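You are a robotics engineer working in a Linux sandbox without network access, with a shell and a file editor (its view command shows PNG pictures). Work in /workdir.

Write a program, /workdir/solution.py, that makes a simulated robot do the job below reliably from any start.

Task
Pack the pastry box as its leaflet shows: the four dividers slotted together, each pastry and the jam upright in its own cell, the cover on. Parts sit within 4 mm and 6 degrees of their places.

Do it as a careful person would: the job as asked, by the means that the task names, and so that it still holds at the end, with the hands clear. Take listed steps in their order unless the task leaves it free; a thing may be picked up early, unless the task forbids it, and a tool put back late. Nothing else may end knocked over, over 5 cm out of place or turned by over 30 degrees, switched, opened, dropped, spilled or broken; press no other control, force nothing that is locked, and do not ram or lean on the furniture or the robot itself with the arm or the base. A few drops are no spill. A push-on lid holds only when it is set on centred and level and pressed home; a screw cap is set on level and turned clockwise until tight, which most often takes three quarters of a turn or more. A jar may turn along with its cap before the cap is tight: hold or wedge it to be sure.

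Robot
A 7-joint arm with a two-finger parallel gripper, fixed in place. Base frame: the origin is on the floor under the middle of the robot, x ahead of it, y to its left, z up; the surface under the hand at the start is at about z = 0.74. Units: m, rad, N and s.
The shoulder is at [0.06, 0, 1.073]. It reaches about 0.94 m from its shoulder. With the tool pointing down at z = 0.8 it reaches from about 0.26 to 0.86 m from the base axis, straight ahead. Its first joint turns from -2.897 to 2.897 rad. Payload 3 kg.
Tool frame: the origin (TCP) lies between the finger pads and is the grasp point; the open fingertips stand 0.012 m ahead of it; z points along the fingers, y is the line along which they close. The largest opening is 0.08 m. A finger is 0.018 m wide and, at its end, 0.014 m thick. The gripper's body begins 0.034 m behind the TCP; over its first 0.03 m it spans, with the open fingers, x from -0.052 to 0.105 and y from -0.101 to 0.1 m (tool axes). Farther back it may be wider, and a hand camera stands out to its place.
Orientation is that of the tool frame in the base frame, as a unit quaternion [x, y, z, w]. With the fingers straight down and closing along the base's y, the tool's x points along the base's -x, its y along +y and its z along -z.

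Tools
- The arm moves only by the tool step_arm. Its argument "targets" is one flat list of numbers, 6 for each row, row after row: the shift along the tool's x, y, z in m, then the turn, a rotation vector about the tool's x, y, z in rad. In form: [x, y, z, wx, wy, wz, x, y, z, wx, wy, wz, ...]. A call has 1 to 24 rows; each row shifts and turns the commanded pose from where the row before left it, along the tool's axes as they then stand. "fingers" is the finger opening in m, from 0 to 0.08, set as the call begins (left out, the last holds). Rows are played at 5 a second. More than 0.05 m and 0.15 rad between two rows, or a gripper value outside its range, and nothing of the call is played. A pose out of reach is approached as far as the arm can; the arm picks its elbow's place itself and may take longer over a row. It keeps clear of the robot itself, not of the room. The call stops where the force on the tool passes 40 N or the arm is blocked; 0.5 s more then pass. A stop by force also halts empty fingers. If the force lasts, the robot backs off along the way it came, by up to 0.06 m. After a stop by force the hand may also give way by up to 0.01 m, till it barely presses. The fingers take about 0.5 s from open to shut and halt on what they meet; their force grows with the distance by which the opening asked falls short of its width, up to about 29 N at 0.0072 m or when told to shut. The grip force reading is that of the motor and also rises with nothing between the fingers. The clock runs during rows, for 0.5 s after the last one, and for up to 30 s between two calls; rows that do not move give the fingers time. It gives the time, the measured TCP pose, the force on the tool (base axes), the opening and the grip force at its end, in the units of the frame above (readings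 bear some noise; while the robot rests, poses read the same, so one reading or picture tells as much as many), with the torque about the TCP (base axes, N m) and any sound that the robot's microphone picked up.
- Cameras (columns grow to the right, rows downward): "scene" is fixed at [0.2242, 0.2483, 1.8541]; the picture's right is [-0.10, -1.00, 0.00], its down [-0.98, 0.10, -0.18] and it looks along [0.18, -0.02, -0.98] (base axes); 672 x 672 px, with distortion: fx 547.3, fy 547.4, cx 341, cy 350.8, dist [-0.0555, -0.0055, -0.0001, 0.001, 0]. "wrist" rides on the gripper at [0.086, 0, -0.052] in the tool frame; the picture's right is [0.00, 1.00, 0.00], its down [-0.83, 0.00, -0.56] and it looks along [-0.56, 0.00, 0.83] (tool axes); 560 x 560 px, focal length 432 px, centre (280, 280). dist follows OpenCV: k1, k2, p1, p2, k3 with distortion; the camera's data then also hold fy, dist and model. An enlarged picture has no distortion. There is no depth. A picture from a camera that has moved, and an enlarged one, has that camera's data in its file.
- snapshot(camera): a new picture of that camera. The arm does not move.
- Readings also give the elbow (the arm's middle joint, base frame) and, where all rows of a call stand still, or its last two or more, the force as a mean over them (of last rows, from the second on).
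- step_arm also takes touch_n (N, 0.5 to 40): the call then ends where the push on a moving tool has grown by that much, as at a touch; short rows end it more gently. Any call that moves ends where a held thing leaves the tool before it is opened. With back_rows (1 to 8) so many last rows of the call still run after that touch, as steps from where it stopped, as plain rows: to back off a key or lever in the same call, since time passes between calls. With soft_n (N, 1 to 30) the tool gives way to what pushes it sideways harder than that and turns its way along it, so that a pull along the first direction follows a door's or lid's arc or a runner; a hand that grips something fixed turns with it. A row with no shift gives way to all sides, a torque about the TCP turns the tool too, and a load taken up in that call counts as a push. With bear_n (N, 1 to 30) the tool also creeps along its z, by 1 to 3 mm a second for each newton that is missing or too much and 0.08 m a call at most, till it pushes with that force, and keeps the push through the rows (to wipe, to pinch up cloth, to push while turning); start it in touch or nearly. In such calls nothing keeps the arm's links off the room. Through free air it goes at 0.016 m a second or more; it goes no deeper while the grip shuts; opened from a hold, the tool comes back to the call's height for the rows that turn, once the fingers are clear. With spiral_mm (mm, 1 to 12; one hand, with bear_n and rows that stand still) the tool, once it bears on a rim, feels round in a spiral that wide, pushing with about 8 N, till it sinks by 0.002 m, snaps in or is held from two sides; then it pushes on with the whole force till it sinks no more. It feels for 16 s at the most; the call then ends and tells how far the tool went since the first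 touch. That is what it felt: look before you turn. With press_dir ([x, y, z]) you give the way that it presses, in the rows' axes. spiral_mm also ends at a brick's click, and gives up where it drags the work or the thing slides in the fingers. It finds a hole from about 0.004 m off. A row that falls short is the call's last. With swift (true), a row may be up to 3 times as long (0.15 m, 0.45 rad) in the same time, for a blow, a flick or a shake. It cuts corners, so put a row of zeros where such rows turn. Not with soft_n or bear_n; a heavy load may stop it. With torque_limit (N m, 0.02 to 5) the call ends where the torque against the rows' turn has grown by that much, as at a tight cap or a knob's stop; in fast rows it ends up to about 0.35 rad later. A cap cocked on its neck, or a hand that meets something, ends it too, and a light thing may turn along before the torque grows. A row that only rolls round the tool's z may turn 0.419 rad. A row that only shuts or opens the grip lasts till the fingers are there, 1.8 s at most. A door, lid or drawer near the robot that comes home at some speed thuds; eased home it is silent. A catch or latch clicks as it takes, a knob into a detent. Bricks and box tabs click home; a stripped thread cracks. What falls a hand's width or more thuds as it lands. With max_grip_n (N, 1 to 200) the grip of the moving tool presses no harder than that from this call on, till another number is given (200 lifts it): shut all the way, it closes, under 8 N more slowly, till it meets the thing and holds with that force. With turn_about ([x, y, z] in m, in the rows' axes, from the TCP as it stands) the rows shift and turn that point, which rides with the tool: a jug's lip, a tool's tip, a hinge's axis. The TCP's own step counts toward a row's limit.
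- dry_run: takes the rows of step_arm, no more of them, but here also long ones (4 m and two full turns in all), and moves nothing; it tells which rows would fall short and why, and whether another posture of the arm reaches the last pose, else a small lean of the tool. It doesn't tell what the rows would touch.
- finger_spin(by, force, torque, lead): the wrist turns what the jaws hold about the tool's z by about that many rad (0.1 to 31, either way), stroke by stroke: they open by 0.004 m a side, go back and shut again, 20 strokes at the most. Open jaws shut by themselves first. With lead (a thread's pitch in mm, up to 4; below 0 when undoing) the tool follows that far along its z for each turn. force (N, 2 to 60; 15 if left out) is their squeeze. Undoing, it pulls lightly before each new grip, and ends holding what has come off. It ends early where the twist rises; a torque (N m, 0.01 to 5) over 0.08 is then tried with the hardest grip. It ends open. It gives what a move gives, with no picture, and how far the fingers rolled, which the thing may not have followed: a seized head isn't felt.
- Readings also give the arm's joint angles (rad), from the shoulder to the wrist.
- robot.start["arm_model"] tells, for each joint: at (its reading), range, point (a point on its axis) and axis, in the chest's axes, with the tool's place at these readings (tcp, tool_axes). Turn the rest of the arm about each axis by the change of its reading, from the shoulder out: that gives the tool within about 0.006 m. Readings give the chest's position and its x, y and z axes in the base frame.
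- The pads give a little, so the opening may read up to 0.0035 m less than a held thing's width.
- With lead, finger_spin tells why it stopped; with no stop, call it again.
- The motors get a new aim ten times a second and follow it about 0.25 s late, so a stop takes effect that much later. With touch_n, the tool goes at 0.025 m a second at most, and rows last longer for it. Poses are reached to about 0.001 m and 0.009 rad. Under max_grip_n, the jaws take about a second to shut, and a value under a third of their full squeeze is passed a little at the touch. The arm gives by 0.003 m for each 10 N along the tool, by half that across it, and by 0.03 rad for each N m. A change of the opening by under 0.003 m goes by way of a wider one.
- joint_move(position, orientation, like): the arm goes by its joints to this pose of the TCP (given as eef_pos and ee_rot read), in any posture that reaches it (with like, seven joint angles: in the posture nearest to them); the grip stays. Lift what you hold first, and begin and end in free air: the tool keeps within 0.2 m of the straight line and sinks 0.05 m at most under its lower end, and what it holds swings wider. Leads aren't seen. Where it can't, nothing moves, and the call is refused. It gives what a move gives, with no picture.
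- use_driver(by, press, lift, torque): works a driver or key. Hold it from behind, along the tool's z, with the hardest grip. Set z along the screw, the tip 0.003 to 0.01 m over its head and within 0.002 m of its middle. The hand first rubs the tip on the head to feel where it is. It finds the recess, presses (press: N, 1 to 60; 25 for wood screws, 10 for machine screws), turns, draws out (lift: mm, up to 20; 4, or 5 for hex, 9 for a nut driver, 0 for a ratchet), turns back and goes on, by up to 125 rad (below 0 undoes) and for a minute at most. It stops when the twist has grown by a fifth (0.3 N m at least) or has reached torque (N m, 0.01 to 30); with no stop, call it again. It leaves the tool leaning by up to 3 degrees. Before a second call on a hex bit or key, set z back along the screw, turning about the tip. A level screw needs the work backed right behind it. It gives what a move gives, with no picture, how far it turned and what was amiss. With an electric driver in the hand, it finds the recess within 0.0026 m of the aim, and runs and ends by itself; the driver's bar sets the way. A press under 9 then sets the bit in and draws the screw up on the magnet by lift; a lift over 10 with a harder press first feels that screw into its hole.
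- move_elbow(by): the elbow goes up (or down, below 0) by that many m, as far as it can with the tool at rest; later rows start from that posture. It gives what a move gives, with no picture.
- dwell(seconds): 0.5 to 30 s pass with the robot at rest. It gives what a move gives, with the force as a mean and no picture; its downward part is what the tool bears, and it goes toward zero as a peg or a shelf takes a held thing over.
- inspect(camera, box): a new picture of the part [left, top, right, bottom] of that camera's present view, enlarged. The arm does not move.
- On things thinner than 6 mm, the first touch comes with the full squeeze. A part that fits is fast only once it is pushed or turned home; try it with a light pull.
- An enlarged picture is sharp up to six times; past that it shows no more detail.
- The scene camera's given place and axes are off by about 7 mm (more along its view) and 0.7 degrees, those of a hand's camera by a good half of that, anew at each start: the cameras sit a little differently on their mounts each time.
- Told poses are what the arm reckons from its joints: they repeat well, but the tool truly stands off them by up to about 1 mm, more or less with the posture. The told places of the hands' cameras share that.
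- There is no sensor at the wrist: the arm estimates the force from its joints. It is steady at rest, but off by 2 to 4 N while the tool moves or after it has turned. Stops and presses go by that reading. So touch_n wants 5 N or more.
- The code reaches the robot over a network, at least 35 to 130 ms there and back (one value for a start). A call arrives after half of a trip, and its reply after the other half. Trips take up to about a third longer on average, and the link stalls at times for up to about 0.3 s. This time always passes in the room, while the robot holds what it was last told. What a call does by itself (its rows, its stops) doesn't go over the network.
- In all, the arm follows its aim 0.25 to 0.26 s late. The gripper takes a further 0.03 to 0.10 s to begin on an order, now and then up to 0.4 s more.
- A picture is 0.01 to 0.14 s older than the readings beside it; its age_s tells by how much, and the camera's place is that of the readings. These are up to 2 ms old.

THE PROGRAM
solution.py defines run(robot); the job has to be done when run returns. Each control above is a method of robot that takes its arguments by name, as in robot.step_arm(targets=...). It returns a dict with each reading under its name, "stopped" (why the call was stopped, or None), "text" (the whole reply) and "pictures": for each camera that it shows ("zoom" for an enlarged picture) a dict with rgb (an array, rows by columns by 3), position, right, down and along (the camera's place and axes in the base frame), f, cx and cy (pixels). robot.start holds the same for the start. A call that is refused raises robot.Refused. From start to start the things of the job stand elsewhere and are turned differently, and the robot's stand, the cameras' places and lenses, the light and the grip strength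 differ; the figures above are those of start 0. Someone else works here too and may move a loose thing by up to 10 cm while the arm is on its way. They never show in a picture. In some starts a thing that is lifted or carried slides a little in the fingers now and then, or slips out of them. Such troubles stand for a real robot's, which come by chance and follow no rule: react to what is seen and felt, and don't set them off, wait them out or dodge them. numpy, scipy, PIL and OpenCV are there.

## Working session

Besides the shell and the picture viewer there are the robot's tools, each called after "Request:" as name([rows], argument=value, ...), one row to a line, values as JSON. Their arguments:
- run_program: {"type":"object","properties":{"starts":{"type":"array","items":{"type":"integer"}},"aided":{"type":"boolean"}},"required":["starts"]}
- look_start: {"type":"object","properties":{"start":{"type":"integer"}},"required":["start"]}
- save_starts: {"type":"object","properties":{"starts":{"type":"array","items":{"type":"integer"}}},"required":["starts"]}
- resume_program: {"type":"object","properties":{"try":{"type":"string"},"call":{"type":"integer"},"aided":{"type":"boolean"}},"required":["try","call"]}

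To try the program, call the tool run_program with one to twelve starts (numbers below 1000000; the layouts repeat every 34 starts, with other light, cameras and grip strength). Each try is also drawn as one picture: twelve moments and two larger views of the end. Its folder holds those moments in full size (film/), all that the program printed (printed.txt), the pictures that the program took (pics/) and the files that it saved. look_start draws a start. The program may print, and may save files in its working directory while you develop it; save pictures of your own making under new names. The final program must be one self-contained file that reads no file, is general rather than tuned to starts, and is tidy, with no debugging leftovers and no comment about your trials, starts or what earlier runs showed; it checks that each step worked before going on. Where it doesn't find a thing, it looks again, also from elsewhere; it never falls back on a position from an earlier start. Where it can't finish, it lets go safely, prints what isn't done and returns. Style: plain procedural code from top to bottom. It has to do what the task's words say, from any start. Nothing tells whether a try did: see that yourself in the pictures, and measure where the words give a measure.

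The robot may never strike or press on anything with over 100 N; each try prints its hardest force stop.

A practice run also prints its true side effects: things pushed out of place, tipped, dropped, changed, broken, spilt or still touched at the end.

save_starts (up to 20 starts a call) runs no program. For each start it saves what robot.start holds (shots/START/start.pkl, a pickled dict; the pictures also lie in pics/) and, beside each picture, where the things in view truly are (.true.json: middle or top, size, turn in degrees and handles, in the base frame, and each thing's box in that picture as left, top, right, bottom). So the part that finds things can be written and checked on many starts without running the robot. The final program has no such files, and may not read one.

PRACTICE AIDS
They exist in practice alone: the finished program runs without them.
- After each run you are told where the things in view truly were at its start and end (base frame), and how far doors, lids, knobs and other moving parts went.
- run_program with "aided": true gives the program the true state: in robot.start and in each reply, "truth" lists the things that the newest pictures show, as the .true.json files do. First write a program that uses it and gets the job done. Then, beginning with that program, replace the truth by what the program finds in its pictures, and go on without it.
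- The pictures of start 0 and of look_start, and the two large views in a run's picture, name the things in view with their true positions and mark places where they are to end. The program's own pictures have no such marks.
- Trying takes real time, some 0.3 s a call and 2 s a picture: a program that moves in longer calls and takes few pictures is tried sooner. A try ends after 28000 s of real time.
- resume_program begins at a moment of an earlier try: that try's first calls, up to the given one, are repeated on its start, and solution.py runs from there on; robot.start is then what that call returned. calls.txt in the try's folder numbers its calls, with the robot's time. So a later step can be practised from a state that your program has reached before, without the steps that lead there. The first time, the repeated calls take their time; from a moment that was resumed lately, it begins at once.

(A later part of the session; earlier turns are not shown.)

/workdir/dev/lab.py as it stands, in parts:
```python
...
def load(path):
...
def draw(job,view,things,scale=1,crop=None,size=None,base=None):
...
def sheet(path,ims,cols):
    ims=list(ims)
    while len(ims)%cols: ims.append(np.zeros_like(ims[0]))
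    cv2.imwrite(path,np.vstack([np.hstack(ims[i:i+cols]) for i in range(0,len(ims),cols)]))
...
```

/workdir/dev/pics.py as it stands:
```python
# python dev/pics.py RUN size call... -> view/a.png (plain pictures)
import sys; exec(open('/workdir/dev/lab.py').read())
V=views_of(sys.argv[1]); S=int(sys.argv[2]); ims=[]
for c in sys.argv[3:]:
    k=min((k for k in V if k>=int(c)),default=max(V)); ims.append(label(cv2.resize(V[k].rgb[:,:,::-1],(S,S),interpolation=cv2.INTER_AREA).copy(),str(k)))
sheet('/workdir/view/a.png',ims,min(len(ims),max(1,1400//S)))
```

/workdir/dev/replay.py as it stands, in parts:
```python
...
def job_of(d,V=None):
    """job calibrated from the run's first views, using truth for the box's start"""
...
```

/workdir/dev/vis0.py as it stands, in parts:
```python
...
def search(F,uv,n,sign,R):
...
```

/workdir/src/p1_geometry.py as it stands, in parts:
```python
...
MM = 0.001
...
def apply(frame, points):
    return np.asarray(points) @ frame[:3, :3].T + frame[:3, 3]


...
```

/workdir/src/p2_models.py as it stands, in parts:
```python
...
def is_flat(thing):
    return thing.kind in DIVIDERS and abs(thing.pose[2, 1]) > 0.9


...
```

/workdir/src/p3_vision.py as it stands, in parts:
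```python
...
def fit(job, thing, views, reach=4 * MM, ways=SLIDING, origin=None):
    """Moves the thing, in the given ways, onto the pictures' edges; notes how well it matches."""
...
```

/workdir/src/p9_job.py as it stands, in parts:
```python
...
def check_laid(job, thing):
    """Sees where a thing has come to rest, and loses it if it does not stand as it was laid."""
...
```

```bash
cd /workdir; N=16 W=130 python dev/sum.py 021; cat runs/021_start18/printed.txt | tail; tail -3 runs/021_start18/debug.txt | cut -c1-200; tail -2 runs/021_start18/calls.txt | cut -c1-300
```

```text
== 021_start0 fills 15 2 END real 1053s The box is packed.
   15 found box@[470 410 740] m0.76 s0.95 err[-5 -2 0] -180deg
   15 found cover@[151 496 740] m0.83 s0.82 err[1 -4 0] 0deg
   32 found choco@[480 45 740] m0.91 s1.00 err[-296 -162 0] 10deg
   100 TRUE long divider now [0.453, 0.39, 0.744] -45.0 90 nearest old 11 mm
   147 hold crois@[469 492 794] m0.75 s0.83 err[0 -0 0] -1deg tilt2 gap 36.3 CHANGED 1.7
   280 WAYOUT [5.7 5.7 1.0]
   330 hold crois@[486 325 754] m0.75 s0.84 err[4 -4 -0] -4deg tilt23 gap 36.5 CHANGED 7.7
   331 = lower False drop 11.3 off [0.4 -0.5 40.3] F [-0.9 0.2 -0.6] (13s)
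   336 hold crois@[485 326 752] m0.75 s0.84 err[7 -8 -1] -5deg tilt26 gap 36.5 CHANGED 4.2
   337 = lower False drop 10.6 off [-0.1 0.3 40.0] F [-0.9 0.5 -0.5] (12s)
   342 hold crois@[479 331 751] m0.75 s0.84 err[7 -8 -3] -6deg tilt30 gap 36.5 CHANGED 4.6
   343 = lower False drop 9.4 off [-0.1 0.3 40.1] F [0.1 0.6 -0.5] (11s)
   343 put_away held
   408 TRUTH ['lon 4.6mm 0deg t90', 'sho 0.8mm 1deg t7', 'sho 0.8mm 2deg t8', 'cho 2.3mm 2deg t7', 'swi 1.6mm 0deg t6', 'cro 2.2mm 1deg t
== 021_start10 fills 21 4 END real 1324s Not in place: chocolate roll
   17 found box@[330 483 740] m0.82 s1.00 err[8 -2 0] 0deg
   17 found cover@[69 579 740] m0.86 s1.00 err[7 3 0] 180deg
   66 pick_up short@[216 780 751] m0.77 s0.86 err[0 -1 -1] -0deg u-22 tip-1 across90 lean7 spin1.0 r0.78 cost1.7 gap14 PARK[0.239 0.625]
   152 TRUE pastry box now [0.319, 0.486, 0.752] 59.0 0 nearest old 3 mm
   159 = lower False drop 0.0 off [1.9 -2.2 51.4] F [0.3 0.3 -2.0] (27s)
   176 = lower False drop 0.0 off [1.3 -1.6 51.8] F [-0.7 1.0 0.0] (24s)
   193 = lower False drop 0.0 off [1.9 -1.2 51.1] F [0.8 -1.9 -0.3] (22s)
   193 put_away held
   207 = check_laid short@[195 760 751] m0.83 s0.87 err[1 1 -4] 0deg tilt170 aside
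   297 WAYOUT [2.8 -2.8 1.0]
   300 hold choco@[310 565 791] m0.78 s0.56 err[1 -1 -0] -3deg tilt3 gap 46.6 CHANGED 3.8
   308 = check_laid choco@[304 567 742] m0.88 s0.87 err[1 -1 -0] -1deg misfit 0.95 off [-2.1 3.2 0.0] 1.6
   308 = side_step False (8s)
   393 = check_laid choco@[329 405 742] m0.79 s1.00 err[-2 -0 -0] -2deg misfit 0.75 off [-0.1 3.0 0.0] -0.6
   418 pick_up crois@[592 279 740] m0.77 s0.99 err[-1 -1 -1] -0deg u0 tip14 across90 lean18 spin1.0 r0.60 cost1.9 gap53 PARK[0.540 0.289]
   460 = side_step False
   ... 1 more
== 021_start11 fills 16 6 END real 1109s The box is packed.
   14 OUT ["out of reach, approached as far as the arm can: row 9 (row 9: the arm would meet the robot's body; short by 0.01 m and 0.017
   15 OUT ["out of reach, approached as far as the arm can: row 1 (row 1: the arm would meet the robot's body; short by 0.0 m and 0.087 
   17 OUT ["out of reach, approached as far as the arm can: row 1 (row 1: the arm would meet the robot's body; short by 0.01 m and 0.017
   18 OUT ["out of reach, approached as far as the arm can: row 1 (row 1: the arm would meet the robot's body; short by 0.0 m and 0.105 
   142 pick_up crois@[504 169 740] m0.83 s0.93 err[-1 0 -0] -0deg u0 tip5 across150 lean0 spin-1.8 r0.48 cost3.0 gap66 PARK[0.443 0.366] 
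   149 TRUE mini croissant now [0.501, 0.166, 0.756] -134.0 1 nearest old 5 mm
   174 hold crois@[341 575 794] m0.75 s0.84 err[0 -1 0] -1deg tilt2 gap 36.2 CHANGED 1.0
   341 pick_up crois@[621 431 740] m0.85 s0.91 err[-0 0 -0] -0deg u0 tip5 across165 lean0 spin0.1 r0.71 cost3.4 gap71 PARK[0.507 0.385] t
   347 TRUE mini croissant now [0.629, 0.433, 0.756] -20.0 0 nearest old 8 mm
   409 TRUTH ['cho 3.4mm 1deg t0']
== 021_start12 fills 15 1 END real 1143s The box is packed.
   152 hold crois@[459 456 794] m0.74 s0.83 err[-0 1 0] -2deg tilt2 gap 36.1 CHANGED 1.0
   306 WAYOUT [2.8 -2.8 1.0]
   318 = check_laid swirl@[428 334 743] m0.79 s1.00 err[0 0 0] misfit 0.74 off [0.9 -2.8 -0.0] -0.0
   405 TRUTH ['swi 3.3mm 0deg t0']
== 021_start14 fills 16 0 END real 1131s The box is packed.
   17 found box@[421 498 740] m0.75 s1.00 err[8 -4 0] 180deg
   17 found cover@[105 521 740] m0.71 s0.93 err[8 2 0] 180deg
   46 OUT ["out of reach, approached as far as the arm can: row 2 (row 2: the arm would meet the robot's body; short by 0.0 m and 0.105 
   292 pick_up choco@[535 86 742] m0.80 s0.99 err[-0 0 0] -2deg u0 tip17 across0 lean14 spin2.1 r0.48 cost2.6 gap63 PARK[0.538 0.147] t0
   300 WAYOUT [2.8 2.8 1.0]
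   370 put_away held
   396 hold crois@[431 422 794] m0.76 s0.84 err[-0 1 -0] -2deg tilt3 gap 35.7 CHANGED 3.0
   433 TRUTH []
== 021_start15 fills 16 4 END real 1064s The box is packed.
   15 found box@[450 398 740] m0.61 s1.00 err[4 -1 0] -180deg
   103 TRUE pastry box now [0.448, 0.401, 0.752] -45.0 0 nearest old 3 mm
   214 WAYOUT [-8.5 -8.5 1.0]
   256 WAYOUT [2.8 -2.8 1.0]
   277 WAYOUT [8.0 0.0 1.0]
   280 hold choco@[364 404 792] m0.78 s0.52 err[-0 -1 1] -3deg tilt2 gap 46.6 CHANGED 5.5
   288 = check_laid choco@[370 412 743] m0.78 s1.00 err[1 -0 0] -2deg misfit 0.86 off [-0.7 3.3 -0.0] 2.0
   288 = side_step False (5s)
   316 pick_up crois@[828 152 740] m0.79 s0.93 err[-1 -1 -0] -0deg u0 tip5 across30 lean12 spin2.3 r0.78 cost3.5 gap66 PARK[0.681 0.191] 
   322 TRUE mini croissant now [0.835, 0.155, 0.756] -163.0 0 nearest old 6 mm
   324 WAYOUT [4.0 0.0 1.0]
   390 TRUTH ['cho 3.6mm 4deg t0']
== 021_start16 fills 24 2 END real 1181s Not in place: chocolate roll
   19 found box@[498 398 740] m0.74 s1.00 err[-4 -3 0] 179deg
   19 found cover@[207 544 740] m0.91 s1.00 err[-2 -5 0] 180deg
   108 TRUE long divider now [0.473, 0.375, 0.744] -47.0 90 nearest old 17 mm
   191 WAYOUT [4.0 0.0 1.0]
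   277 WAYOUT [2.8 -2.8 1.0]
   313 = check_laid swirl@[459 362 743] m0.74 s0.98 err[0 1 -2] tilt6 misfit 0.97 off [0.1 -3.9 0.0] 0.0
   325 WAYOUT [4.0 0.0 1.0]
   337 pick_up crois@[796 356 740] m0.83 s0.93 err[1 0 -0] -1deg u0 tip14 across90 lean14 spin1.2 r0.82 cost1.6 gap53 PARK[0.665 0.237] t
   374 = check_laid crois@[505 314 743] m0.77 s0.99 err[2 -1 -2] -4deg tilt8 misfit 1.07 off [3.5 -2.4 0.0] -3.0
   374 = side_step False (6s)
   380 = side_step False
   380 = side_step False (4s)
   412 TRUTH ['lon 10.4mm 1deg t90', 'sho 1.4mm 1deg t4', 'cho 3.7mm 1deg t8', 'swi 2.2mm 0deg t6', 'cro 2.8mm 1deg t8']
== 021_start18 fills 12 eg moved 0.4 0.1 
   110 = check_laid short@[535 201 753] m0.63 s0.80 err[-1 -3 -0] 0deg misfit 0.75 off [0.9 2.9 0.0] -0.1 (6s)
   134 = check_laid short@[537 201 753] m0.77 s0.80 err[-1 -3 -0] 0deg misfit 0.79 off [1.2 2.9 -0.0] -0.3
   214 TRUE mini chocolate roll now [0.761, -0.163, 0.755] 16.0 0 nearest old 51 mm
   217 = pick_up False gap 54.1 (13s)
   220 lose choco@[710 -160 740] m0.08 s1.00 err[-51 3 0] 1deg
== 021_start19 fills 16 9 END real 1080s The box is packed.
   17 found box@[558 381 740] m0.75 s1.00 err[5 -3 0] 180deg
   121 lose short@[537 680 752] m0.25 s0.85 err[3 5 0] 0deg
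   121 = pick_up False gap 80.1 (4s)
   284 pick_up choco@[875 184 742] m0.82 s1.00 err[1 -0 0] -1deg u0 tip13 across0 lean34 spin2.2 r0.83 cost1.7 gap63 PARK[0.775 0.191] t0
   395 TRUTH []
== 021_start23 fills 23 8 END real 1287s The box is packed.
   40 found long @[271 621 740] m0.88 s0.98 err[-0 -2 -2] -1deg tilt93 TUMBLED90
   68 pick_up long @[272 621 740] m0.91 s0.93 err[1 -2 -2] -1deg tilt93 u-42 tip-5 across90 lean3 spin1.1 r0.67 cost2.6 gap31 TUMBLED90 
   83 TRUE long divider now [0.314, 0.597, 0.747] 135.0 54 nearest old 5 mm
   91 TRUE long divider now [0.316, 0.599, 0.761] 135.0 1 nearest old 10 mm
   98 = stand_up True gap 2.5 long @[315 597 803] m0.89 s0.93 err[0 -1 -2] 0deg (34s)
   165 STOP stopped in row 4: the held thing left the tool; the commanded pose is [0.5375 0.1671 0.7961] [1.9 -1.8 1.2] 0.0274
   166 lose crois@[538 164 770] m0.53 s0.86 err[2 -2 29] 140deg
   166 = pick_up False gap 0.0 (12s)
   291 WAYOUT [5.7 5.7 1.0]
   304 pick_up choco@[879 258 739] m0.93 s0.99 err[-1 -0 -1] -1deg u0 tip11 across90 lean34 spin2.7 r0.86 cost1.7 gap54 PARK[0.676 0.208]
   313 STOP stopped in row 4: the held thing left the tool; the commanded pose is [0.8754 0.2567 0.8157] [1.3 0.2 -0.1] 0.0194
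   314 lose choco@[879 256 794] m0.80 s0.76 err[-2 -2 54] -0deg
   314 = pick_up False gap 0.0 (18s)
   324 pick_up choco@[879 257 739] m0.91 s0.99 err[-2 -1 -1] -1deg u0 tip11 across90 lean34 spin2.7 r0.86 cost1.7 gap54 PARK[0.685 0.177]
   336 STOP stopped in row 11: the held thing left the tool; the commanded pose is [0.6896 0.1765 0.8221] [-4.4 1.9 6.6] 0.0194
   337 lose choco@[685 177 800] m0.80 s0.77 err[-26 -14 58] -18deg
   ... 9 more
== 021_start3 fills 17 2 END real 1149s The box is packed.
   151 WAYOUT [-4.0 0.0 1.0]
   277 pick_up choco@[669 -15 740] m0.81 s1.00 err[-1 0 1] -0deg u0 tip10 across110 lean0 spin2.2 r0.61 cost2.0 gap62 PARK[0.612 0.095] t
   285 WAYOUT [8.0 0.0 1.0]
   342 pick_up crois@[821 287 740] m0.84 s0.99 err[-0 1 0] -1deg u0 tip14 across90 lean14 spin2.1 r0.81 cost1.3 gap53 PARK[0.657 0.166] t
   370 STOP stopped in row 4: the held thing left the tool; the commanded pose is [0.6577 0.1654 0.8205] [-0.2 -0.4 -0.1] 0.0177
   371 lose crois@[658 166 795] m0.68 s0.84 err[1 3 54] -1deg
   371 = pick_up False gap 0.0 (16s)
   435 TRUTH []
== 021_start4 fills 19 1 END real 1185s The box is packed.
   16 found box@[244 443 740] m0.80 s1.00 err[5 5 0] -0deg
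   16 found cover@[-19 667 740] m0.82 s0.96 err[2 4 0] -1deg
   91 = check_laid long @[268 430 753] m0.61 s0.88 err[4 -1 0] 0deg misfit 0.85 off [0.6 -3.4 0.0] -0.0
   142 TIGHT route 4.0
   182 WAYOUT [8.5 -8.5 1.0]
   212 = check_laid swirl@[187 459 743] m0.70 s1.00 err[-1 0 0] misfit 1.04 off [4.1 0.4 0.0] 0.0
   362 WAYOUT [4.0 0.0 1.0]
   373 = check_laid swirl@[291 422 743] m0.77 s1.00 err[1 1 0] misfit 0.90 off [-0.2 -3.6 0.0] 0.0
   399 = check_laid swirl@[290 422 743] m0.76 s1.00 err[0 0 0] misfit 0.83 off [0.2 -3.3 0.0] -0.0
   402 pick_up crois@[523 372 742] m0.78 s0.99 err[-0 -1 1] 0deg u0 tip16 across90 lean14 spin1.4 r0.59 cost2.8 gap53 PARK[0.478 0.326] t
   411 WAYOUT [-4.0 0.0 1.0]
   502 TRUTH []
285  529   = pick_up True gap 38.7 (11s)
290  542   hold jam@[536 235 794] m0.77 s0.71 err[-0 0 0] gap 38.7 
290  542   refit check_box True box@[536 235 740] m0.86 s0.36 err[0 0 0] -0deg moved 0.4 0.1
292 547.0 s step_arm
293 547.0 s snapshot
```

```bash
cd /workdir && awk '$1>=40 && $1<=130' runs/021_start0/debug.txt | grep -v "refit approach" | sed 's/stopped in row \(.\): the force on the tool changed by as much as was aske/r\1/' | cut -c1-150; awk '$1>=88 && $1<=115' runs/021_start16/debug.txt | grep -v "refit approach" | sed 's/stopped in row \(.\): the force on the tool changed by as much as was aske/r\1/' | cut -c1-150; free -g; cat /sys/fs/cgroup/memory.max
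```

```text
 41  108   pick_up long @[288 581 752] m0.87 s0.85 err[-1 0 -0] 0deg u0 tip-1 across90 lean0 spin1.2 r0.62 cost0.6 gap14 
 50  122   = pick_up True gap 2.1 (11s)
 52  124   refit check_box True box@[475 412 740] m0.98 s0.51 err[-0 0 0] 0deg moved 0.3 0.1
 54  128   STOP r4 [0.4936 0.4306 0.7642] [0.7 -0.7 0.4] 0.0021
 55  130   = lower True drop 0.0 off [0.3 -0.6 0.1] F [0.2 0.1 -0.3] (4s)
 60  137     refit check_laid True box@[475 412 740] m0.91 s0.88 err[0 -0 0] 0deg moved 0.4 0.0
 60  137     refit check_laid True long @[494 430 753] m0.80 s0.85 err[-0 0 -0] 0deg moved 0.1 0.0
 60  137   = check_laid long @[494 430 753] m0.80 s0.85 err[-0 0 -0] 0deg misfit 0.16 off [0.6 -0.3 0.0] -0.0 
 60  137 fill 1 long divider ---------- real 294s
 63  141   pick_up long @[314 597 752] m0.81 s0.88 err[-1 -1 -0] -0deg u0 tip-1 across90 lean0 spin1.2 r0.65 cost0.6 gap14 
 72  155   = pick_up True gap 2.1 (10s)
 74  158   refit check_box True box@[475 412 740] m0.98 s0.38 err[-0 0 0] 0deg moved 0.3 0.0
 76  162   STOP r4 [0.4571 0.3937 0.7642] [-1.5 0.3 -1.3] 0.0021
 77  163   = lower True drop 0.0 off [0.7 0.8 0.0] F [-1.4 0.1 -1.1] (5s)
 82  170     refit check_laid True box@[475 412 740] m0.78 s0.81 err[0 -0 0] 0deg moved 0.3 0.1
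 82  170     refit check_laid True long @[456 394 753] m0.67 s0.88 err[-1 0 -0] 0deg moved 0.5 0.0
 82  170   = check_laid long @[456 394 753] m0.67 s0.88 err[-1 0 -0] 0deg misfit 0.24 off [-0.6 0.8 -0.0] 0.1 
 82  170 fill 2 short divider ---------- real 325s
 85  175   pick_up short@[357 640 752] m0.81 s0.85 err[0 -0 -0] -0deg u0 tip-5 across90 lean0 spin1.2 r0.71 cost0.0 gap14 
 94  188   = pick_up True gap 2.3 (10s)
 98  195   refit check_box True box@[475 412 740] m0.82 s0.31 err[0 0 0] 0deg moved 0.2 0.0
100  198   STOP r2 [0.4525 0.4346 0.7680] [-1.4 -1.5 1.4] 0.0023
100  198   TRUE long divider now [0.453, 0.39, 0.744] -45.0 90 nearest old 11 mm
102  201   STOP r2 [0.4530 0.4331 0.7623] [0.9 -0.3 0.7] 0.0023
103  202   = lower True drop 0.0 off [0.1 -1.3 2.6] F [-0.2 -1.0 6.6] (9s)
110  212     refit check_laid True box@[474 412 740] m0.83 s0.69 err[-1 -0 0] 0deg moved 0.8 0.2
110  212     refit check_laid True short@[452 432 753] m0.83 s0.69 err[-1 -1 -2] -0deg tilt178 moved 0.5 0.5
110  212   = check_laid short@[452 432 753] m0.83 s0.69 err[-1 -1 -2] -0deg tilt178 misfit 0.43 off [-1.4 -1.1 0.0] -0.4 (6s)
110  212 fill 3 short divider ---------- real 367s
113  218   pick_up short@[336 618 752] m0.83 s0.85 err[0 -1 -0] 0deg u0 tip-5 across90 lean12 spin1.2 r0.68 cost0.6 gap14 
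122  232   = pick_up True gap 2.3 (10s)
124  236   refit check_box True box@[475 412 740] m0.82 s0.32 err[-0 -0 0] 0deg moved 0.1 0.1
126  240   STOP r3 [0.4977 0.3897 0.7625] [-0.7 -1.0 1.2] 0.0023
127  240   = lower True drop 0.0 off [0.0 -0.4 2.4] F [-2.1 -1.3 4.5] (6s)
 90  185     refit check_laid True box@[502 401 740] m0.82 s0.84 err[0 -0 0] 0deg moved 0.9 0.1
 90  185     refit check_laid True long @[483 385 753] m0.73 s0.85 err[0 -0 -0] 0deg moved 0.9 0.3
 90  185   = check_laid long @[483 385 753] m0.73 s0.85 err[0 -0 -0] 0deg misfit 0.46 off [-0.7 1.7 0.0] 0.1 
 90  185 fill 2 short divider ---------- real 357s
 95  194   pick_up short@[372 654 752] m0.88 s0.85 err[1 -0 -0] -0deg u0 tip-1 across90 lean0 spin1.2 r0.72 cost0.6 gap14 
104  209   = pick_up True gap 2.2 (13s)
106  214   refit check_box True box@[502 401 740] m0.71 s0.32 err[0 -0 0] 0deg moved 0.1 0.0
108  218   STOP r3 [0.4800 0.4238 0.7665] [1.5 -1.2 1.0] 0.0022
108  218   TRUE long divider now [0.473, 0.375, 0.744] -47.0 90 nearest old 17 mm
109  219   = lower True drop 0.0 off [-0.6 -0.1 2.3] F [-0.6 -2.5 4.9] (6s)
114  226     refit check_laid True box@[502 400 740] m0.91 s0.65 err[1 -1 0] -0deg moved 0.8 0.1
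114  226     refit check_laid True short@[479 423 753] m0.80 s0.69 err[0 -1 -2] 1deg tilt178 moved 0.8 0.0
114  226   = check_laid short@[479 423 753] m0.80 s0.69 err[0 -1 -2] 1deg tilt178 misfit 0.33 off [-1.3 0.0 0.0] 0.0 
114  226 fill 3 short divider ---------- real 400s
               total        used        free      shared  buff/cache   available
Mem:               3           0           3           0           0           3
Swap:              0           0           0cat: /sys/fs/cgroup/memory.max: No such file or directory
```

```bash
cd /workdir && cat > dev/t36.py <<'E'
exec(open('/workdir/dev/lab.py').read())
d='021_start23'; job,V,T=job_of(d); ims=[]
f=[t for t in T if is_flat(t)][0]
k=min(k for k in V if k>=70); f=fit(job,f,[V[k]],4*MM)
ims.append(draw(job,V[k],[],crop=(apply(f.pose,[-.0315,0,0]),.018),size=450))
L=pickle.load(open('/workdir/runs/009_start26/log.pkl','rb')); print(sorted(set(l['tag'] for l in L)))
for l in L:
    if l['tag'] in('zoom short divider','rack'): ims.append(cv2.resize(l['pic']['rgb'][:,:,::-1],(450,450)))
sheet('/workdir/view/a.png',ims[:3],3)
E
python dev/t36.py; python - <<'E'
import glob,re
# short-divider insertions: heights of stops above the final pose
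import pickle,numpy as np
for d in sorted(glob.glob('/workdir/runs/02[01]*/debug.txt')):
    out=[];cur=None
    for l in open(d):
        m=re.search(r'pick_up (\w+) ?@.* tip(\S+)',l)
        if m: cur=(m.group(1),int(m.group(2))); st=[]
        if cur and cur[0]=='short':
            m=re.search(r'STOP.*aske \[\S+ \S+ (\S+)\]',l)
            if m: st.append(round(float(m.group(1))*1000-(765+cur[1])))
            if '= lower' in l: out.append(str(st[:5])); st=[]
            if 'TRUE' in l: out.append('BOX' if 'box' in l else 'FELL')
    print(d.split('/')[-2][1:].replace('_start','.'),' '.join(out)[:150])
E
```

```text
['cal', 'cover', 'rack', 'scene', 'survey', 'zoom mini brioche', 'zoom mini chocolate roll', 'zoom mini cinnamon swirl', 'zoom mini croissant', 'zoom mini jam pot']
20.0 [0] []
20.10 [] FELL [26, 18] [0]
20.17 [0] [19, 0]
20.23 [22, 17, 14, 15, 15] FELL FELL [15, 12, 10, 12, 14] [7] [3]
20.3 [0] [0]
20.4 [0] [0]
20.7 BOX [7, 0] [1]
20.8 [19, 0] BOX [0]
21.0 FELL [8, 2] [2]
21.10 [-4] [-1] BOX [14, 12, 6, 6, 10] [9, 9, 11, 9, 13] [9, 9, 11, 9, 11] [13, 5, 3] [13, 7, 11, 4]
21.11 [0] [-1]
21.12 [6, 0] [20, 0]
21.14 [0] [7]
21.15 BOX [21, 20, 6, 1] [18, 0]
21.16 FELL [2] [2]
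21.18 [0] [19, -1] [-1]
21.19 [0] [0]
21.23 [47, -1] [1]
21.3 [-1] [0]
21.4 [0] [20, 0]
```

View /workdir/view/a.png

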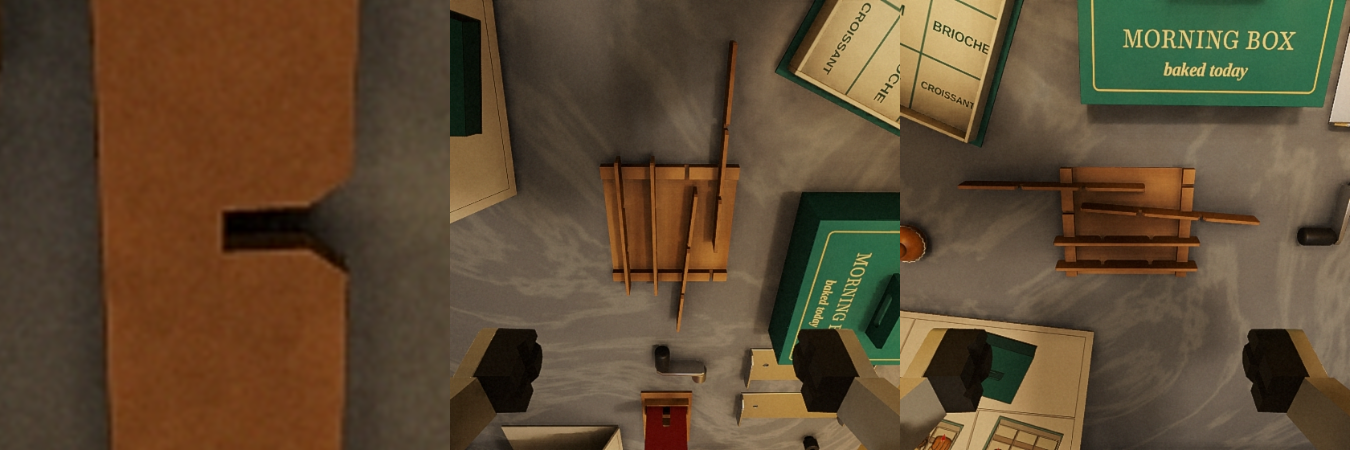

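```bash
cd /workdir && cat > dev/land.py <<'E'
import glob,re,sys,collections,numpy as np
S=collections.defaultdict(list)
for d in sorted(sum([glob.glob('/workdir/runs/%s*/debug.txt'%a) for a in sys.argv[1:]],[])):
    for l in open(d):
        m=re.search(r'  pick_up (\w+)[ ]?@.* tip(\S+) across(\S+) lean(\S+)',l)
        if m: k=m.group(1); cur=(k,m.group(2),int(m.group(3))%180 if k in('choco','crois') else 0,int(m.group(4)))
        m=re.search(r'= lower True drop (\S+) off \[(\S+) (\S+) (\S+)\]',l)
        if m: low=[float(x) for x in m.groups()]
        m=re.search(r'= check_laid.*misfit (\S+) off \[(\S+) (\S+) \S+\] (\S+)',l)
        if m: S[cur[:3]].append([float(x) for x in m.groups()[1:]]+[low[0],np.hypot(*low[1:3]),cur[3]])
for k in sorted(S):
    A=np.array(S[k]); print(k,len(A),'drop %.0f'%A[:,3].mean(),'track %.1f'%A[:,4].mean(),'mean',A[:,:3].mean(0).round(1),'sd',A[:,:3].std(0).round(1),'worst',[tuple(a[[0,1,2,5]].tolist()) for a in A[np.argsort(-np.hypot(A[:,0],A[:,1]))[:3]]])
E
python dev/land.py 021; echo; python dev/land.py 020 015 | grep -v "long\|short"
```

```text
('brioc', '27', 0) 23 drop 0 track 0.4 mean [-0.1  0.1  0. ] sd [0.7 0.5 0. ] worst [(-1.9, -0.2, 0.0, 0.0), (1.8, 0.2, -0.0, 0.0), (-0.5, 1.3, -0.0, 0.0)]
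('choco', '11', 90) 10 drop 13 track 0.5 mean [-0.3 -0.  -0.1] sd [0.7 0.5 1.5] worst [(-1.3, -0.6, -0.6, 0.0), (1.3, -0.2, 1.8, 0.0), (-0.7, 0.8, -1.1, 0.0)]
('choco', '13', 0) 9 drop 11 track 0.4 mean [-0.4  1.5  0.5] sd [0.7 1.2 0.8] worst [(-2.1, 3.2, 1.6, 0.0), (-0.7, 3.3, 2.0, 0.0), (-0.1, 3.0, -0.6, 0.0)]
('choco', '17', 0) 4 drop 12 track 0.3 mean [-0.3 -0.8  0. ] sd [0.4 0.9 0.4] worst [(-0.8, -2.2, -0.1, 24.0), (0.2, -1.0, -0.6, 0.0), (-0.3, -0.0, 0.1, 0.0)]
('cover', '55', 0) 11 drop 0 track 0.5 mean [ 0.1  0.4 -0.1] sd [0.6 0.4 0.2] worst [(0.5, 1.4, -0.3, 0.0), (-1.3, 0.3, -0.3, 0.0), (0.4, 0.7, 0.2, 0.0)]
('crois', '14', 90) 23 drop 10 track 0.4 mean [0.5 0.1 0.6] sd [1.2 0.8 1.7] worst [(3.5, -2.4, -3.0, 0.0), (2.2, -1.1, -1.1, 0.0), (-1.9, 0.8, -0.8, 0.0)]
('jam', '22', 0) 11 drop 0 track 0.3 mean [-0.   0.2  0. ] sd [0.4 0.6 0. ] worst [(0.2, 1.5, -0.0, 0.0), (-0.8, 0.9, -0.0, 0.0), (0.1, 1.0, 0.0, 0.0)]
('long', '-1', 0) 18 drop 0 track 0.6 mean [0.  0.1 0.1] sd [0.8 1.  0.1] worst [(0.6, -3.4, -0.0, 7.0), (-2.1, -0.1, 0.1, 0.0), (-0.7, 1.7, 0.1, 0.0)]
('long', '-5', 0) 7 drop 0 track 0.4 mean [ 0.2  0.3 -0. ] sd [0.6 0.3 0.2] worst [(0.9, -0.2, -0.2, 0.0), (-0.7, 0.6, 0.2, 12.0), (0.6, 0.6, 0.1, 0.0)]
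('short', '-1', 0) 7 drop 0 track 0.4 mean [-0.1  0.4 -0.1] sd [0.9 1.1 0.3] worst [(0.9, 2.9, -0.1, 0.0), (-1.3, 0.0, 0.0, 0.0), (-1.2, -0.2, -0.6, 14.0)]
('short', '-5', 0) 18 drop 0 track 0.7 mean [-0.8  0.1 -0. ] sd [1.1 0.8 0.2] worst [(1.2, 2.9, -0.3, 0.0), (-2.0, 0.2, 0.2, 0.0), (-1.9, -0.4, -0.1, 0.0)]
('swirl', '18', 0) 23 drop 5 track 0.4 mean [ 0.4 -0.7  0. ] sd [1.1 1.6 0. ] worst [(4.1, 0.4, 0.0, 0.0), (0.1, -3.9, 0.0, 0.0), (-0.2, -3.6, 0.0, 0.0)]
('swirl', '22', 0) 6 drop 0 track 0.7 mean [ 0.1 -1.7  0. ] sd [0.6 1.7 0. ] worst [(0.2, -3.3, -0.0, 0.0), (-0.6, -3.1, 0.0, 0.0), (0.9, -2.5, -0.0, 0.0)]

('brioc', '27', 0) 24 drop 0 track 0.5 mean [-0.4  0.2  0. ] sd [0.8 0.5 0. ] worst [(-2.1, 0.5, 0.0, 0.0), (-1.8, 0.4, 0.0, 0.0), (-0.1, 1.7, -0.0, 0.0)]
('choco', '17', 90) 12 drop 6 track 0.4 mean [ 0.3  0.1 -2. ] sd [0.9 0.7 0.6] worst [(2.2, -0.4, -1.6, 0.0), (0.7, 1.5, -2.6, 0.0), (1.5, -0.7, -2.7, 0.0)]
('choco', '20', 0) 9 drop 4 track 0.5 mean [-0.1 -0.5 -0.2] sd [2.2 1.6 0.8] worst [(-4.7, -0.2, 0.5, 0.0), (3.5, -2.9, 0.6, 0.0), (2.6, -3.1, 0.2, 0.0)]
('cover', '55', 0) 8 drop 0 track 0.7 mean [ 0.   0.4 -0. ] sd [0.7 0.4 0.2] worst [(-1.1, 0.4, -0.2, 0.0), (1.0, 0.4, -0.3, 0.0), (0.7, 0.8, -0.2, 0.0)]
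('crois', '16', 90) 24 drop 7 track 0.4 mean [27.6  1.1  2.3] sd [72.6  4.9 40. ] worst [(255.1, 12.2, -103.7, 21.0), (208.9, -7.6, 166.3, 18.0), (189.7, 19.9, 2.8, 0.0)]
('jam', '22', 0) 11 drop 0 track 0.5 mean [0.1 0.4 0. ] sd [0.5 1.2 0. ] worst [(0.0, 4.1, 0.0, 0.0), (1.1, 0.4, -0.0, 0.0), (-0.9, -0.1, -0.0, 0.0)]
('jam', '32', 0) 2 drop 0 track 0.6 mean [-0.1 -1.2  0. ] sd [0.3 1.  0. ] worst [(0.2, -2.2, -0.0, 0.0), (-0.4, -0.3, 0.0, 0.0)]
('swirl', '21', 0) 22 drop 1 track 0.4 mean [12.4 -0.1  0. ] sd [56.6  2.2  0. ] worst [(271.9, -8.2, -0.0, 34.0), (-0.6, -2.7, 0.0, 0.0), (2.7, 0.3, 0.0, 0.0)]
```

```bash
cd /workdir && f(){ awk -v a=$2 -v b=$3 '$1>=a && $1<=b' runs/021_start$1/debug.txt | grep -v "check_box\|True box\|True pan\|True cover\|fill\|= pick" | sed 's/stopped in row \(.\): the force on the tool changed by as much as was aske/r\1/; s/^ *\([0-9]*\) *[0-9]* */\1 /' | cut -c1-135; echo; }; f 4 195 212; f 4 352 373;  f 12 296 318; f 15 268 288; f 23 304 350
```

```text
195 pick_up swirl@[508 256 742] m0.85 s0.97 err[1 -1 1] u0 tip18 across0 lean0 spin1.1 r0.52 cost0.4 gap57 
197 refit approach True swirl@[507 256 742] m0.80 s1.00 err[0 -1 1] moved 0.4 0.0
203 refit take_hold True swirl@[507 254 742] m0.60 s0.81 err[-0 -3 1] moved 1.8 0.0
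206 hold swirl@[187 455 796] m0.60 s0.81 err[-0 -2 0] gap 40.8 
209 hold swirl@[187 456 750] m0.60 s0.81 err[-1 -3 1] gap 40.8 
209 = lower True drop 6.3 off [0.5 -0.2 0.3] F [-1.3 -3.3 1.5] (6s)
212 refit check_laid True swirl@[187 459 743] m0.70 s1.00 err[-1 0 0] moved 4.3 0.0
212 = check_laid swirl@[187 459 743] m0.70 s1.00 err[-1 0 0] misfit 1.04 off [4.1 0.4 0.0] 0.0 

356 refit approach True swirl@[358 282 742] m0.83 s1.00 err[-0 1 1] moved 0.5 0.0
362 refit take_hold True swirl@[356 284 742] m0.69 s0.65 err[-2 2 1] moved 2.5 0.0
362 WAYOUT [4.0 0.0 1.0]
367 hold swirl@[287 423 795] m0.69 s0.65 err[-3 0 1] gap 40.2 
370 hold swirl@[287 423 747] m0.69 s0.65 err[-3 1 0] gap 40.2 
370 = lower True drop 3.9 off [-0.2 -0.0 -0.1] F [1.2 -0.6 0.6] (7s)
373 refit check_laid True swirl@[291 422 743] m0.77 s1.00 err[1 1 0] moved 3.7 0.0
373 = check_laid swirl@[291 422 743] m0.77 s1.00 err[1 1 0] misfit 0.90 off [-0.2 -3.6 0.0] 0.0 

298 pick_up swirl@[614 257 741] m0.78 s0.97 err[1 -1 0] u0 tip18 across30 lean0 spin-1.5 r0.61 cost0.4 gap57 
300 refit approach True swirl@[613 258 741] m0.74 s0.96 err[-0 0 0] moved 1.2 0.0
306 refit take_hold True swirl@[611 260 741] m0.69 s0.65 err[-2 2 0] moved 2.6 0.0
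306 WAYOUT [2.8 -2.8 1.0]
312 hold swirl@[430 336 794] m0.69 s0.65 err[2 3 0] gap 40.3 
315 hold swirl@[430 337 747] m0.69 s0.65 err[2 3 -0] gap 40.3 
315 = lower True drop 4.3 off [0.1 0.0 -0.5] F [-0.8 -1.5 -0.1] (7s)
318 refit check_laid True swirl@[428 334 743] m0.79 s1.00 err[0 0 0] moved 3.1 0.0
318 = check_laid swirl@[428 334 743] m0.79 s1.00 err[0 0 0] misfit 0.74 off [0.9 -2.8 -0.0] -0.0 

269 pick_up choco@[701 342 740] m0.90 s0.88 err[0 0 0] -1deg u0 tip13 across0 lean0 spin0.4 r0.73 cost1.1 gap63 
271 refit approach True choco@[702 343 740] m0.83 s0.78 err[1 1 0] -2deg moved 0.8 0.3
277 refit take_hold True choco@[702 342 740] m0.78 s0.52 err[1 0 -1] -2deg moved 0.8 0.5
277 WAYOUT [8.0 0.0 1.0]
280 hold choco@[364 404 792] m0.78 s0.52 err[-0 -1 1] -3deg tilt2 gap 46.6 CHANGED 5.5
282 hold choco@[367 408 795] m0.78 s0.52 err[-1 -1 0] -2deg tilt4 gap 46.6 
285 hold choco@[368 408 751] m0.78 s0.52 err[-0 -2 1] -3deg tilt4 gap 46.6 
285 = lower True drop 8.1 off [0.1 -0.0 0.2] F [-1.7 -0.2 0.8] (7s)
288 refit check_laid True choco@[370 412 743] m0.78 s1.00 err[1 -0 0] -2deg moved 3.3 2.2
288 = check_laid choco@[370 412 743] m0.78 s1.00 err[1 -0 0] -2deg misfit 0.86 off [-0.7 3.3 -0.0] 2.0 
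288 = side_step False (5s)

304 = side_step True 
304 pick_up choco@[879 258 739] m0.93 s0.99 err[-1 -0 -1] -1deg u0 tip11 across90 lean34 spin2.7 r0.86 cost1.7 gap54 PARK[0.676 0.208] 
306 refit approach True choco@[879 257 739] m0.89 s1.00 err[-1 -1 -1] -1deg moved 0.5 0.4
312 refit take_hold True choco@[880 257 739] m0.80 s0.76 err[-0 -1 -2] -0deg moved 0.7 0.4
313 STOP stopped in row 4: the held thing left the tool; the commanded pose is  [0.8754 0.2567 0.8157] [1.3 0.2 -0.1] 0.0194
314 lose choco@[879 256 794] m0.80 s0.76 err[-2 -2 54] -0deg
314 find_missing chocolate roll lost ['chocolate roll']
320 refit check_contents None brioc@[447 394 742] m0.00 s0.00 err[-1 -0 -1] moved 0.0 0.0
320 refit check_contents None brioc@[344 324 742] m0.00 s0.00 err[-1 -1 -1] moved 0.0 0.0
320 refit check_contents None choco@[371 280 742] m0.00 s0.00 err[-1 -0 -1] -1deg moved 0.0 0.0
320 refit check_contents None jam@[395 357 742] m0.00 s0.00 err[-1 -1 -1] moved 0.0 0.0
320 refit check_contents None swirl@[422 316 742] m0.00 s0.00 err[-1 -0 -1] moved 0.0 0.0
320 refit check_contents None crois@[477 350 742] m0.00 s0.00 err[1 -1 -1] -1deg moved 0.0 0.0
320 found choco@[879 257 739] m0.93 s1.00 err[-2 -1 -1] -1deg 
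320 = find_missing [] (11s)
320 = side_step True 
324 = side_step True 
324 pick_up choco@[879 257 739] m0.91 s0.99 err[-2 -1 -1] -1deg u0 tip11 across90 lean34 spin2.7 r0.86 cost1.7 gap54 PARK[0.685 0.177] 
326 refit approach True choco@[880 257 739] m0.89 s0.99 err[-1 -1 -1] -1deg moved 0.5 0.2
329 STOP r2 [0.8639 0.2599 0.7789] [0.7 -0.4 1.9] 0.054
333 refit take_hold True choco@[881 257 739] m0.80 s0.77 err[-0 -1 -2] -1deg tilt1 moved 0.8 0.0
336 STOP stopped in row 11: the held thing left the tool; the commanded pose is [0.6896 0.1765 0.8221] [-4.4 1.9 6.6] 0.0194
337 lose choco@[685 177 800] m0.80 s0.77 err[-26 -14 58] -18deg
337 find_missing chocolate roll lost ['chocolate roll']
343 refit check_contents None brioc@[447 394 742] m0.00 s0.00 err[-1 -0 -1] moved 0.0 0.0
343 refit check_contents None brioc@[344 324 742] m0.00 s0.00 err[-1 -1 -1] moved 0.0 0.0
343 refit check_contents None choco@[371 280 742] m0.00 s0.00 err[-1 -0 -1] -1deg moved 0.0 0.0
343 refit check_contents None jam@[395 357 742] m0.00 s0.00 err[-1 -1 -1] moved 0.0 0.0
343 refit check_contents True swirl@[421 316 742] m0.76 s0.24 err[-2 0 -1] moved 1.0 0.0
343 refit check_contents True crois@[473 350 742] m0.80 s0.40 err[-3 -1 -1] 4deg moved 3.5 5.0
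343 found choco@[710 190 740] m0.84 s1.00 err[-1 -1 -1] -0deg 
343 = find_missing [] (16s)
343 = side_step False (6s)
343 = side_step False (7s)
343 = side_step False (8s)
343 = side_step False (6s)
347 refit refresh True swirl@[599 226 740] m0.91 s1.00 err[-2 0 -1] moved 2.2 0.0
347 pick_up swirl@[421 317 742] m0.76 s0.24 err[-2 1 -1] u0 tip22 across60 lean0 spin1.5 r0.48 cost2.3 gap48 
350 refit approach True swirl@[422 316 742] m0.82 s0.94 err[-1 -0 -1] moved 1.6 0.0
```

```bash
cd /workdir && f(){ awk -v a=$2 -v b=$3 '$1>=a && $1<=b' runs/021_start$1/debug.txt | grep -v "True pan\|True cover\|STOP.*changed by\|= pick_up True" | sed 's/^ *\([0-9]*\) *[0-9]* */\1 /' | cut -c1-128; echo; }; f 10 40 262; f 14 355 380
```

```text
40 found rack@[184 749 739] m0.92 s1.00  
40 found long @[152 717 751] m0.88 s0.96 err[0 -1 -1] -0deg 
40 found long @[318 724 749] m0.86 s1.00 err[0 -1 -1] 0deg 
40 found short@[216 780 751] m0.84 s0.98 err[0 -1 -1] 0deg 
40 found short@[195 759 751] m0.73 s0.84 err[1 -1 -1] -0deg 
40 = find_missing [] (25s)
40 fill 0 long divider ---------- real 297s
43 pick_up long @[153 717 751] m0.80 s0.87 err[1 -1 -1] -0deg u0 tip-5 across90 lean0 spin0.9 r0.72 cost0.8 gap14 
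45 refit approach True long @[152 717 751] m0.74 s0.89 err[0 -1 -1] -0deg moved 0.6 0.0
45 refit approach True long @[153 717 751] m0.78 s0.89 err[1 -1 -1] -0deg moved 0.2 0.0
54 refit check_box True box@[322 485 739] m0.96 s0.50 err[-0 -0 -1] -0deg moved 0.6 0.1
57 = lower True drop 0.0 off [0.0 0.4 0.1] F [-0.5 1.0 0.5] (5s)
62 refit check_laid True box@[322 484 739] m0.82 s0.94 err[0 -2 -1] -0deg moved 0.8 0.0
62 refit check_laid True long @[300 499 752] m0.75 s0.87 err[-0 -1 -1] 0deg moved 0.5 0.0
62 = check_laid long @[300 499 752] m0.75 s0.87 err[-0 -1 -1] 0deg misfit 0.22 off [0.6 0.6 0.0] 0.1 (4s)
62 fill 1 long divider ---------- real 333s
62 = side_step True (10s)
66 = side_step True (10s)
66 pick_up short@[216 780 751] m0.77 s0.86 err[0 -1 -1] -0deg u-22 tip-1 across90 lean7 spin1.0 r0.78 cost1.7 gap14 PARK[0.239 0
68 refit approach True short@[217 780 751] m0.81 s0.89 err[1 -1 -1] -0deg moved 0.7 0.0
68 refit approach True short@[216 780 751] m0.77 s0.90 err[0 -1 -1] -0deg moved 0.3 0.0
80 = lower True drop 0.0 off [0.7 0.5 0.2] F [0.0 0.7 0.2] (7s)
85 refit check_laid True short@[240 625 749] m0.85 s0.88 err[-0 -1 -1] -0deg moved 0.3 0.1
85 = check_laid short@[240 625 749] m0.85 s0.88 err[-0 -1 -1] -0deg aside (4s)
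85 fill 1 long divider ---------- real 421s
88 pick_up long @[318 724 749] m0.79 s0.91 err[0 -1 -1] -0deg u82 tip-1 across90 lean21 spin1.1 r0.80 cost6.4 gap8 
90 refit approach True long @[319 723 749] m0.70 s0.50 err[1 -2 -1] -0deg moved 0.7 0.1
90 refit approach True long @[319 723 749] m0.75 s0.91 err[1 -2 -1] 0deg moved 0.3 0.1
99 refit check_box True box@[322 485 739] m0.80 s0.27 err[-0 -1 -1] -0deg moved 0.8 0.0
102 = lower True drop 0.0 off [-0.1 0.3 0.0] F [0.8 -0.5 1.3] (5s)
107 refit check_laid True box@[322 484 739] m0.78 s0.85 err[0 -2 -1] -0deg moved 0.4 0.0
107 refit check_laid True long @[345 471 752] m0.74 s0.88 err[-0 -1 -1] -0deg moved 0.4 0.0
107 = check_laid long @[345 471 752] m0.74 s0.88 err[-0 -1 -1] -0deg misfit 0.14 off [0.6 0.1 -0.0] 0.0 
107 fill 2 short divider ---------- real 467s
111 pick_up short@[240 625 749] m0.88 s0.86 err[-0 -1 -1] -0deg u-10 tip-5 across90 lean0 spin2.6 r0.66 cost0.1 gap14 
113 refit approach True short@[240 625 749] m0.83 s0.90 err[0 -1 -1] -0deg moved 0.4 0.0
113 refit approach True short@[240 625 749] m0.86 s0.90 err[0 -1 -1] -0deg moved 0.0 0.0
122 refit check_box True box@[322 485 739] m0.95 s0.42 err[0 -1 -1] -0deg moved 0.1 0.1
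125 = lower True drop 0.0 off [0.3 -0.1 -0.3] F [0.7 0.3 0.4] (6s)
130 refit check_laid True box@[322 484 739] m0.84 s0.71 err[0 -2 -1] -0deg moved 0.2 0.0
130 refit check_laid True short@[304 458 752] m0.85 s0.68 err[-1 -1 -1] -0deg moved 1.9 0.1
130 = check_laid short@[304 458 752] m0.85 s0.68 err[-1 -1 -1] -0deg misfit 0.38 off [1.5 0.1 0.0] -0.1 (4s)
130 fill 3 short divider ---------- real 502s
133 refit refresh True short@[195 759 751] m0.83 s0.85 err[1 -1 -1] -0deg moved 2.1 0.0
133 pick_up short@[195 759 751] m0.83 s0.85 err[1 -1 -1] -0deg u-10 tip-1 across90 lean0 spin1.0 r0.77 cost0.9 gap14 
135 refit approach True short@[196 757 751] m0.83 s0.92 err[2 -3 -1] -0deg moved 2.4 0.0
135 refit approach True short@[196 758 751] m0.66 s0.92 err[2 -2 -1] -0deg moved 0.3 0.0
144 refit check_box True box@[322 484 739] m0.95 s0.36 err[-0 -2 -1] -0deg moved 0.5 0.2
152 TRUE pastry box now [0.319, 0.486, 0.752] 59.0 0 nearest old 3 mm
159 = lower False drop 0.0 off [1.9 -2.2 51.4] F [0.3 0.3 -2.0] (27s)
161 refit check_box True box@[321 484 739] m0.89 s0.30 err[-1 -2 -1] 0deg moved 0.5 0.1
176 = lower False drop 0.0 off [1.3 -1.6 51.8] F [-0.7 1.0 0.0] (24s)
178 refit check_box True box@[321 485 739] m0.91 s0.36 err[-1 -1 -1] 0deg moved 0.3 0.0
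193 = lower False drop 0.0 off [1.9 -1.2 51.1] F [0.8 -1.9 -0.3] (22s)
193 put_away held
202 = lower True drop 0.0 off [0.9 0.2 3.3] F [-0.8 -2.1 4.9] (11s)
207 refit check_laid True short@[195 760 751] m0.83 s0.87 err[1 1 -4] 0deg tilt170 moved 3.0 0.5
207 = check_laid short@[195 760 751] m0.83 s0.87 err[1 1 -4] 0deg tilt170 aside 
207 fill 3 short divider ---------- real 623s
210 pick_up short@[195 760 751] m0.84 s0.87 err[1 1 -4] 0deg tilt170 u-10 tip-1 across90 lean0 spin1.0 r0.77 cost0.9 gap14 
212 refit approach True short@[196 758 751] m0.75 s0.92 err[2 -1 -4] -0deg tilt170 moved 2.4 0.4
212 refit approach True short@[196 758 751] m0.60 s0.92 err[2 -1 -4] -0deg tilt170 moved 0.5 0.1
221 refit check_box True box@[321 485 739] m0.86 s0.35 err[0 -0 -1] -0deg moved 0.4 0.1
230 = lower True drop 0.0 off [-0.0 -0.5 0.8] F [-0.1 0.6 1.0] (15s)
235 refit check_laid True box@[320 485 739] m0.81 s0.55 err[-0 -1 -1] 0deg moved 1.4 0.1
235 refit check_laid True short@[337 511 752] m0.89 s0.83 err[1 -2 -1] -0deg moved 0.5 0.3
235 = check_laid short@[337 511 752] m0.89 s0.83 err[1 -2 -1] -0deg misfit 0.23 off [-0.8 0.5 0.0] -0.3 
235 fill 4 croissant ---------- real 662s
239 pick_up crois@[389 252 740] m0.78 s0.99 err[-1 -0 -1] -0deg u0 tip14 across90 lean0 spin-1.0 r0.41 cost1.1 gap53 
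241 refit approach True crois@[389 252 740] m0.79 s1.00 err[-1 -0 -1] 0deg moved 0.1 0.6
247 refit take_hold True crois@[389 251 740] m0.72 s0.84 err[-1 -1 -1] 2deg moved 0.5 1.6
253 hold crois@[242 460 794] m0.72 s0.84 err[-0 -1 -1] 1deg gap 37.5 
253 refit check_box True box@[320 485 739] m0.68 s0.17 err[-0 -1 -1] 0deg moved 0.4 0.0
256 hold crois@[241 460 752] m0.72 s0.84 err[-1 -1 -1] 1deg gap 37.5 
256 = lower True drop 10.2 off [-0.0 0.3 -0.1] F [-2.2 -0.2 -0.5] (7s)
259 refit check_laid True box@[320 485 739] m0.95 s0.21 err[-0 -1 -1] 0deg moved 0.3 0.0
259 refit check_laid True crois@[241 459 742] m0.74 s0.95 err[-1 -2 -1] 0deg moved 1.1 0.5
259 = check_laid crois@[241 459 742] m0.74 s0.95 err[-1 -2 -1] 0deg misfit 0.21 off [-0.7 -0.5 0.0] -0.6 
259 fill 5 swirl ---------- real 833s

357 refit check_laid True box@[414 503 741] m0.90 s0.19 err[-0 0 1] 0deg moved 0.3 0.0
357 refit check_laid True swirl@[382 460 744] m0.75 s0.94 err[-0 -0 1] moved 1.6 0.0
357 = check_laid swirl@[382 460 744] m0.75 s0.94 err[-0 -0 1] misfit 0.41 off [1.3 -1.0 -0.0] -0.0 
357 fill 12 croissant ---------- real 990s
361 pick_up crois@[330 186 741] m0.83 s0.99 err[-0 1 1] -0deg u0 tip14 across90 lean24 spin-1.2 r0.33 cost1.9 gap53 
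363 refit approach True crois@[330 185 741] m0.78 s0.96 err[-0 0 1] -1deg moved 0.4 0.5
369 refit take_hold True crois@[330 185 741] m0.77 s0.88 err[0 -0 1] 0deg moved 0.6 0.8
370 put_away held
372 hold crois@[325 273 795] m0.77 s0.88 err[0 -0 0] -0deg gap 36.7 
374 = lower True drop 0.0 off [-0.2 0.1 -0.0] F [2.3 -0.3 0.0] (5s)
377 refit check_laid True crois@[325 273 741] m0.76 s0.99 err[-0 -0 1] 0deg moved 0.3 0.4
377 = check_laid crois@[325 273 741] m0.76 s0.99 err[-0 -0 1] 0deg aside 
377 fill 12 croissant ---------- real 1028s
380 pick_up crois@[324 273 741] m0.84 s0.99 err[-1 -0 1] 0deg u0 tip14 across90 lean0 spin-1.4 r0.38 cost1.0 gap53 
```

```bash
cd /workdir && python dev/pics.py 021_start10 345 54 99 122 144 && cp view/a.png view/b.png && python dev/pics.py 021_start0 345 74 98 124 60 && python -c "
import cv2,numpy as np
cv2.imwrite('/workdir/view/a.png',np.vstack([cv2.imread('/workdir/view/b.png'),cv2.imread('/workdir/view/a.png')]))"
```

```text
(no output)
```

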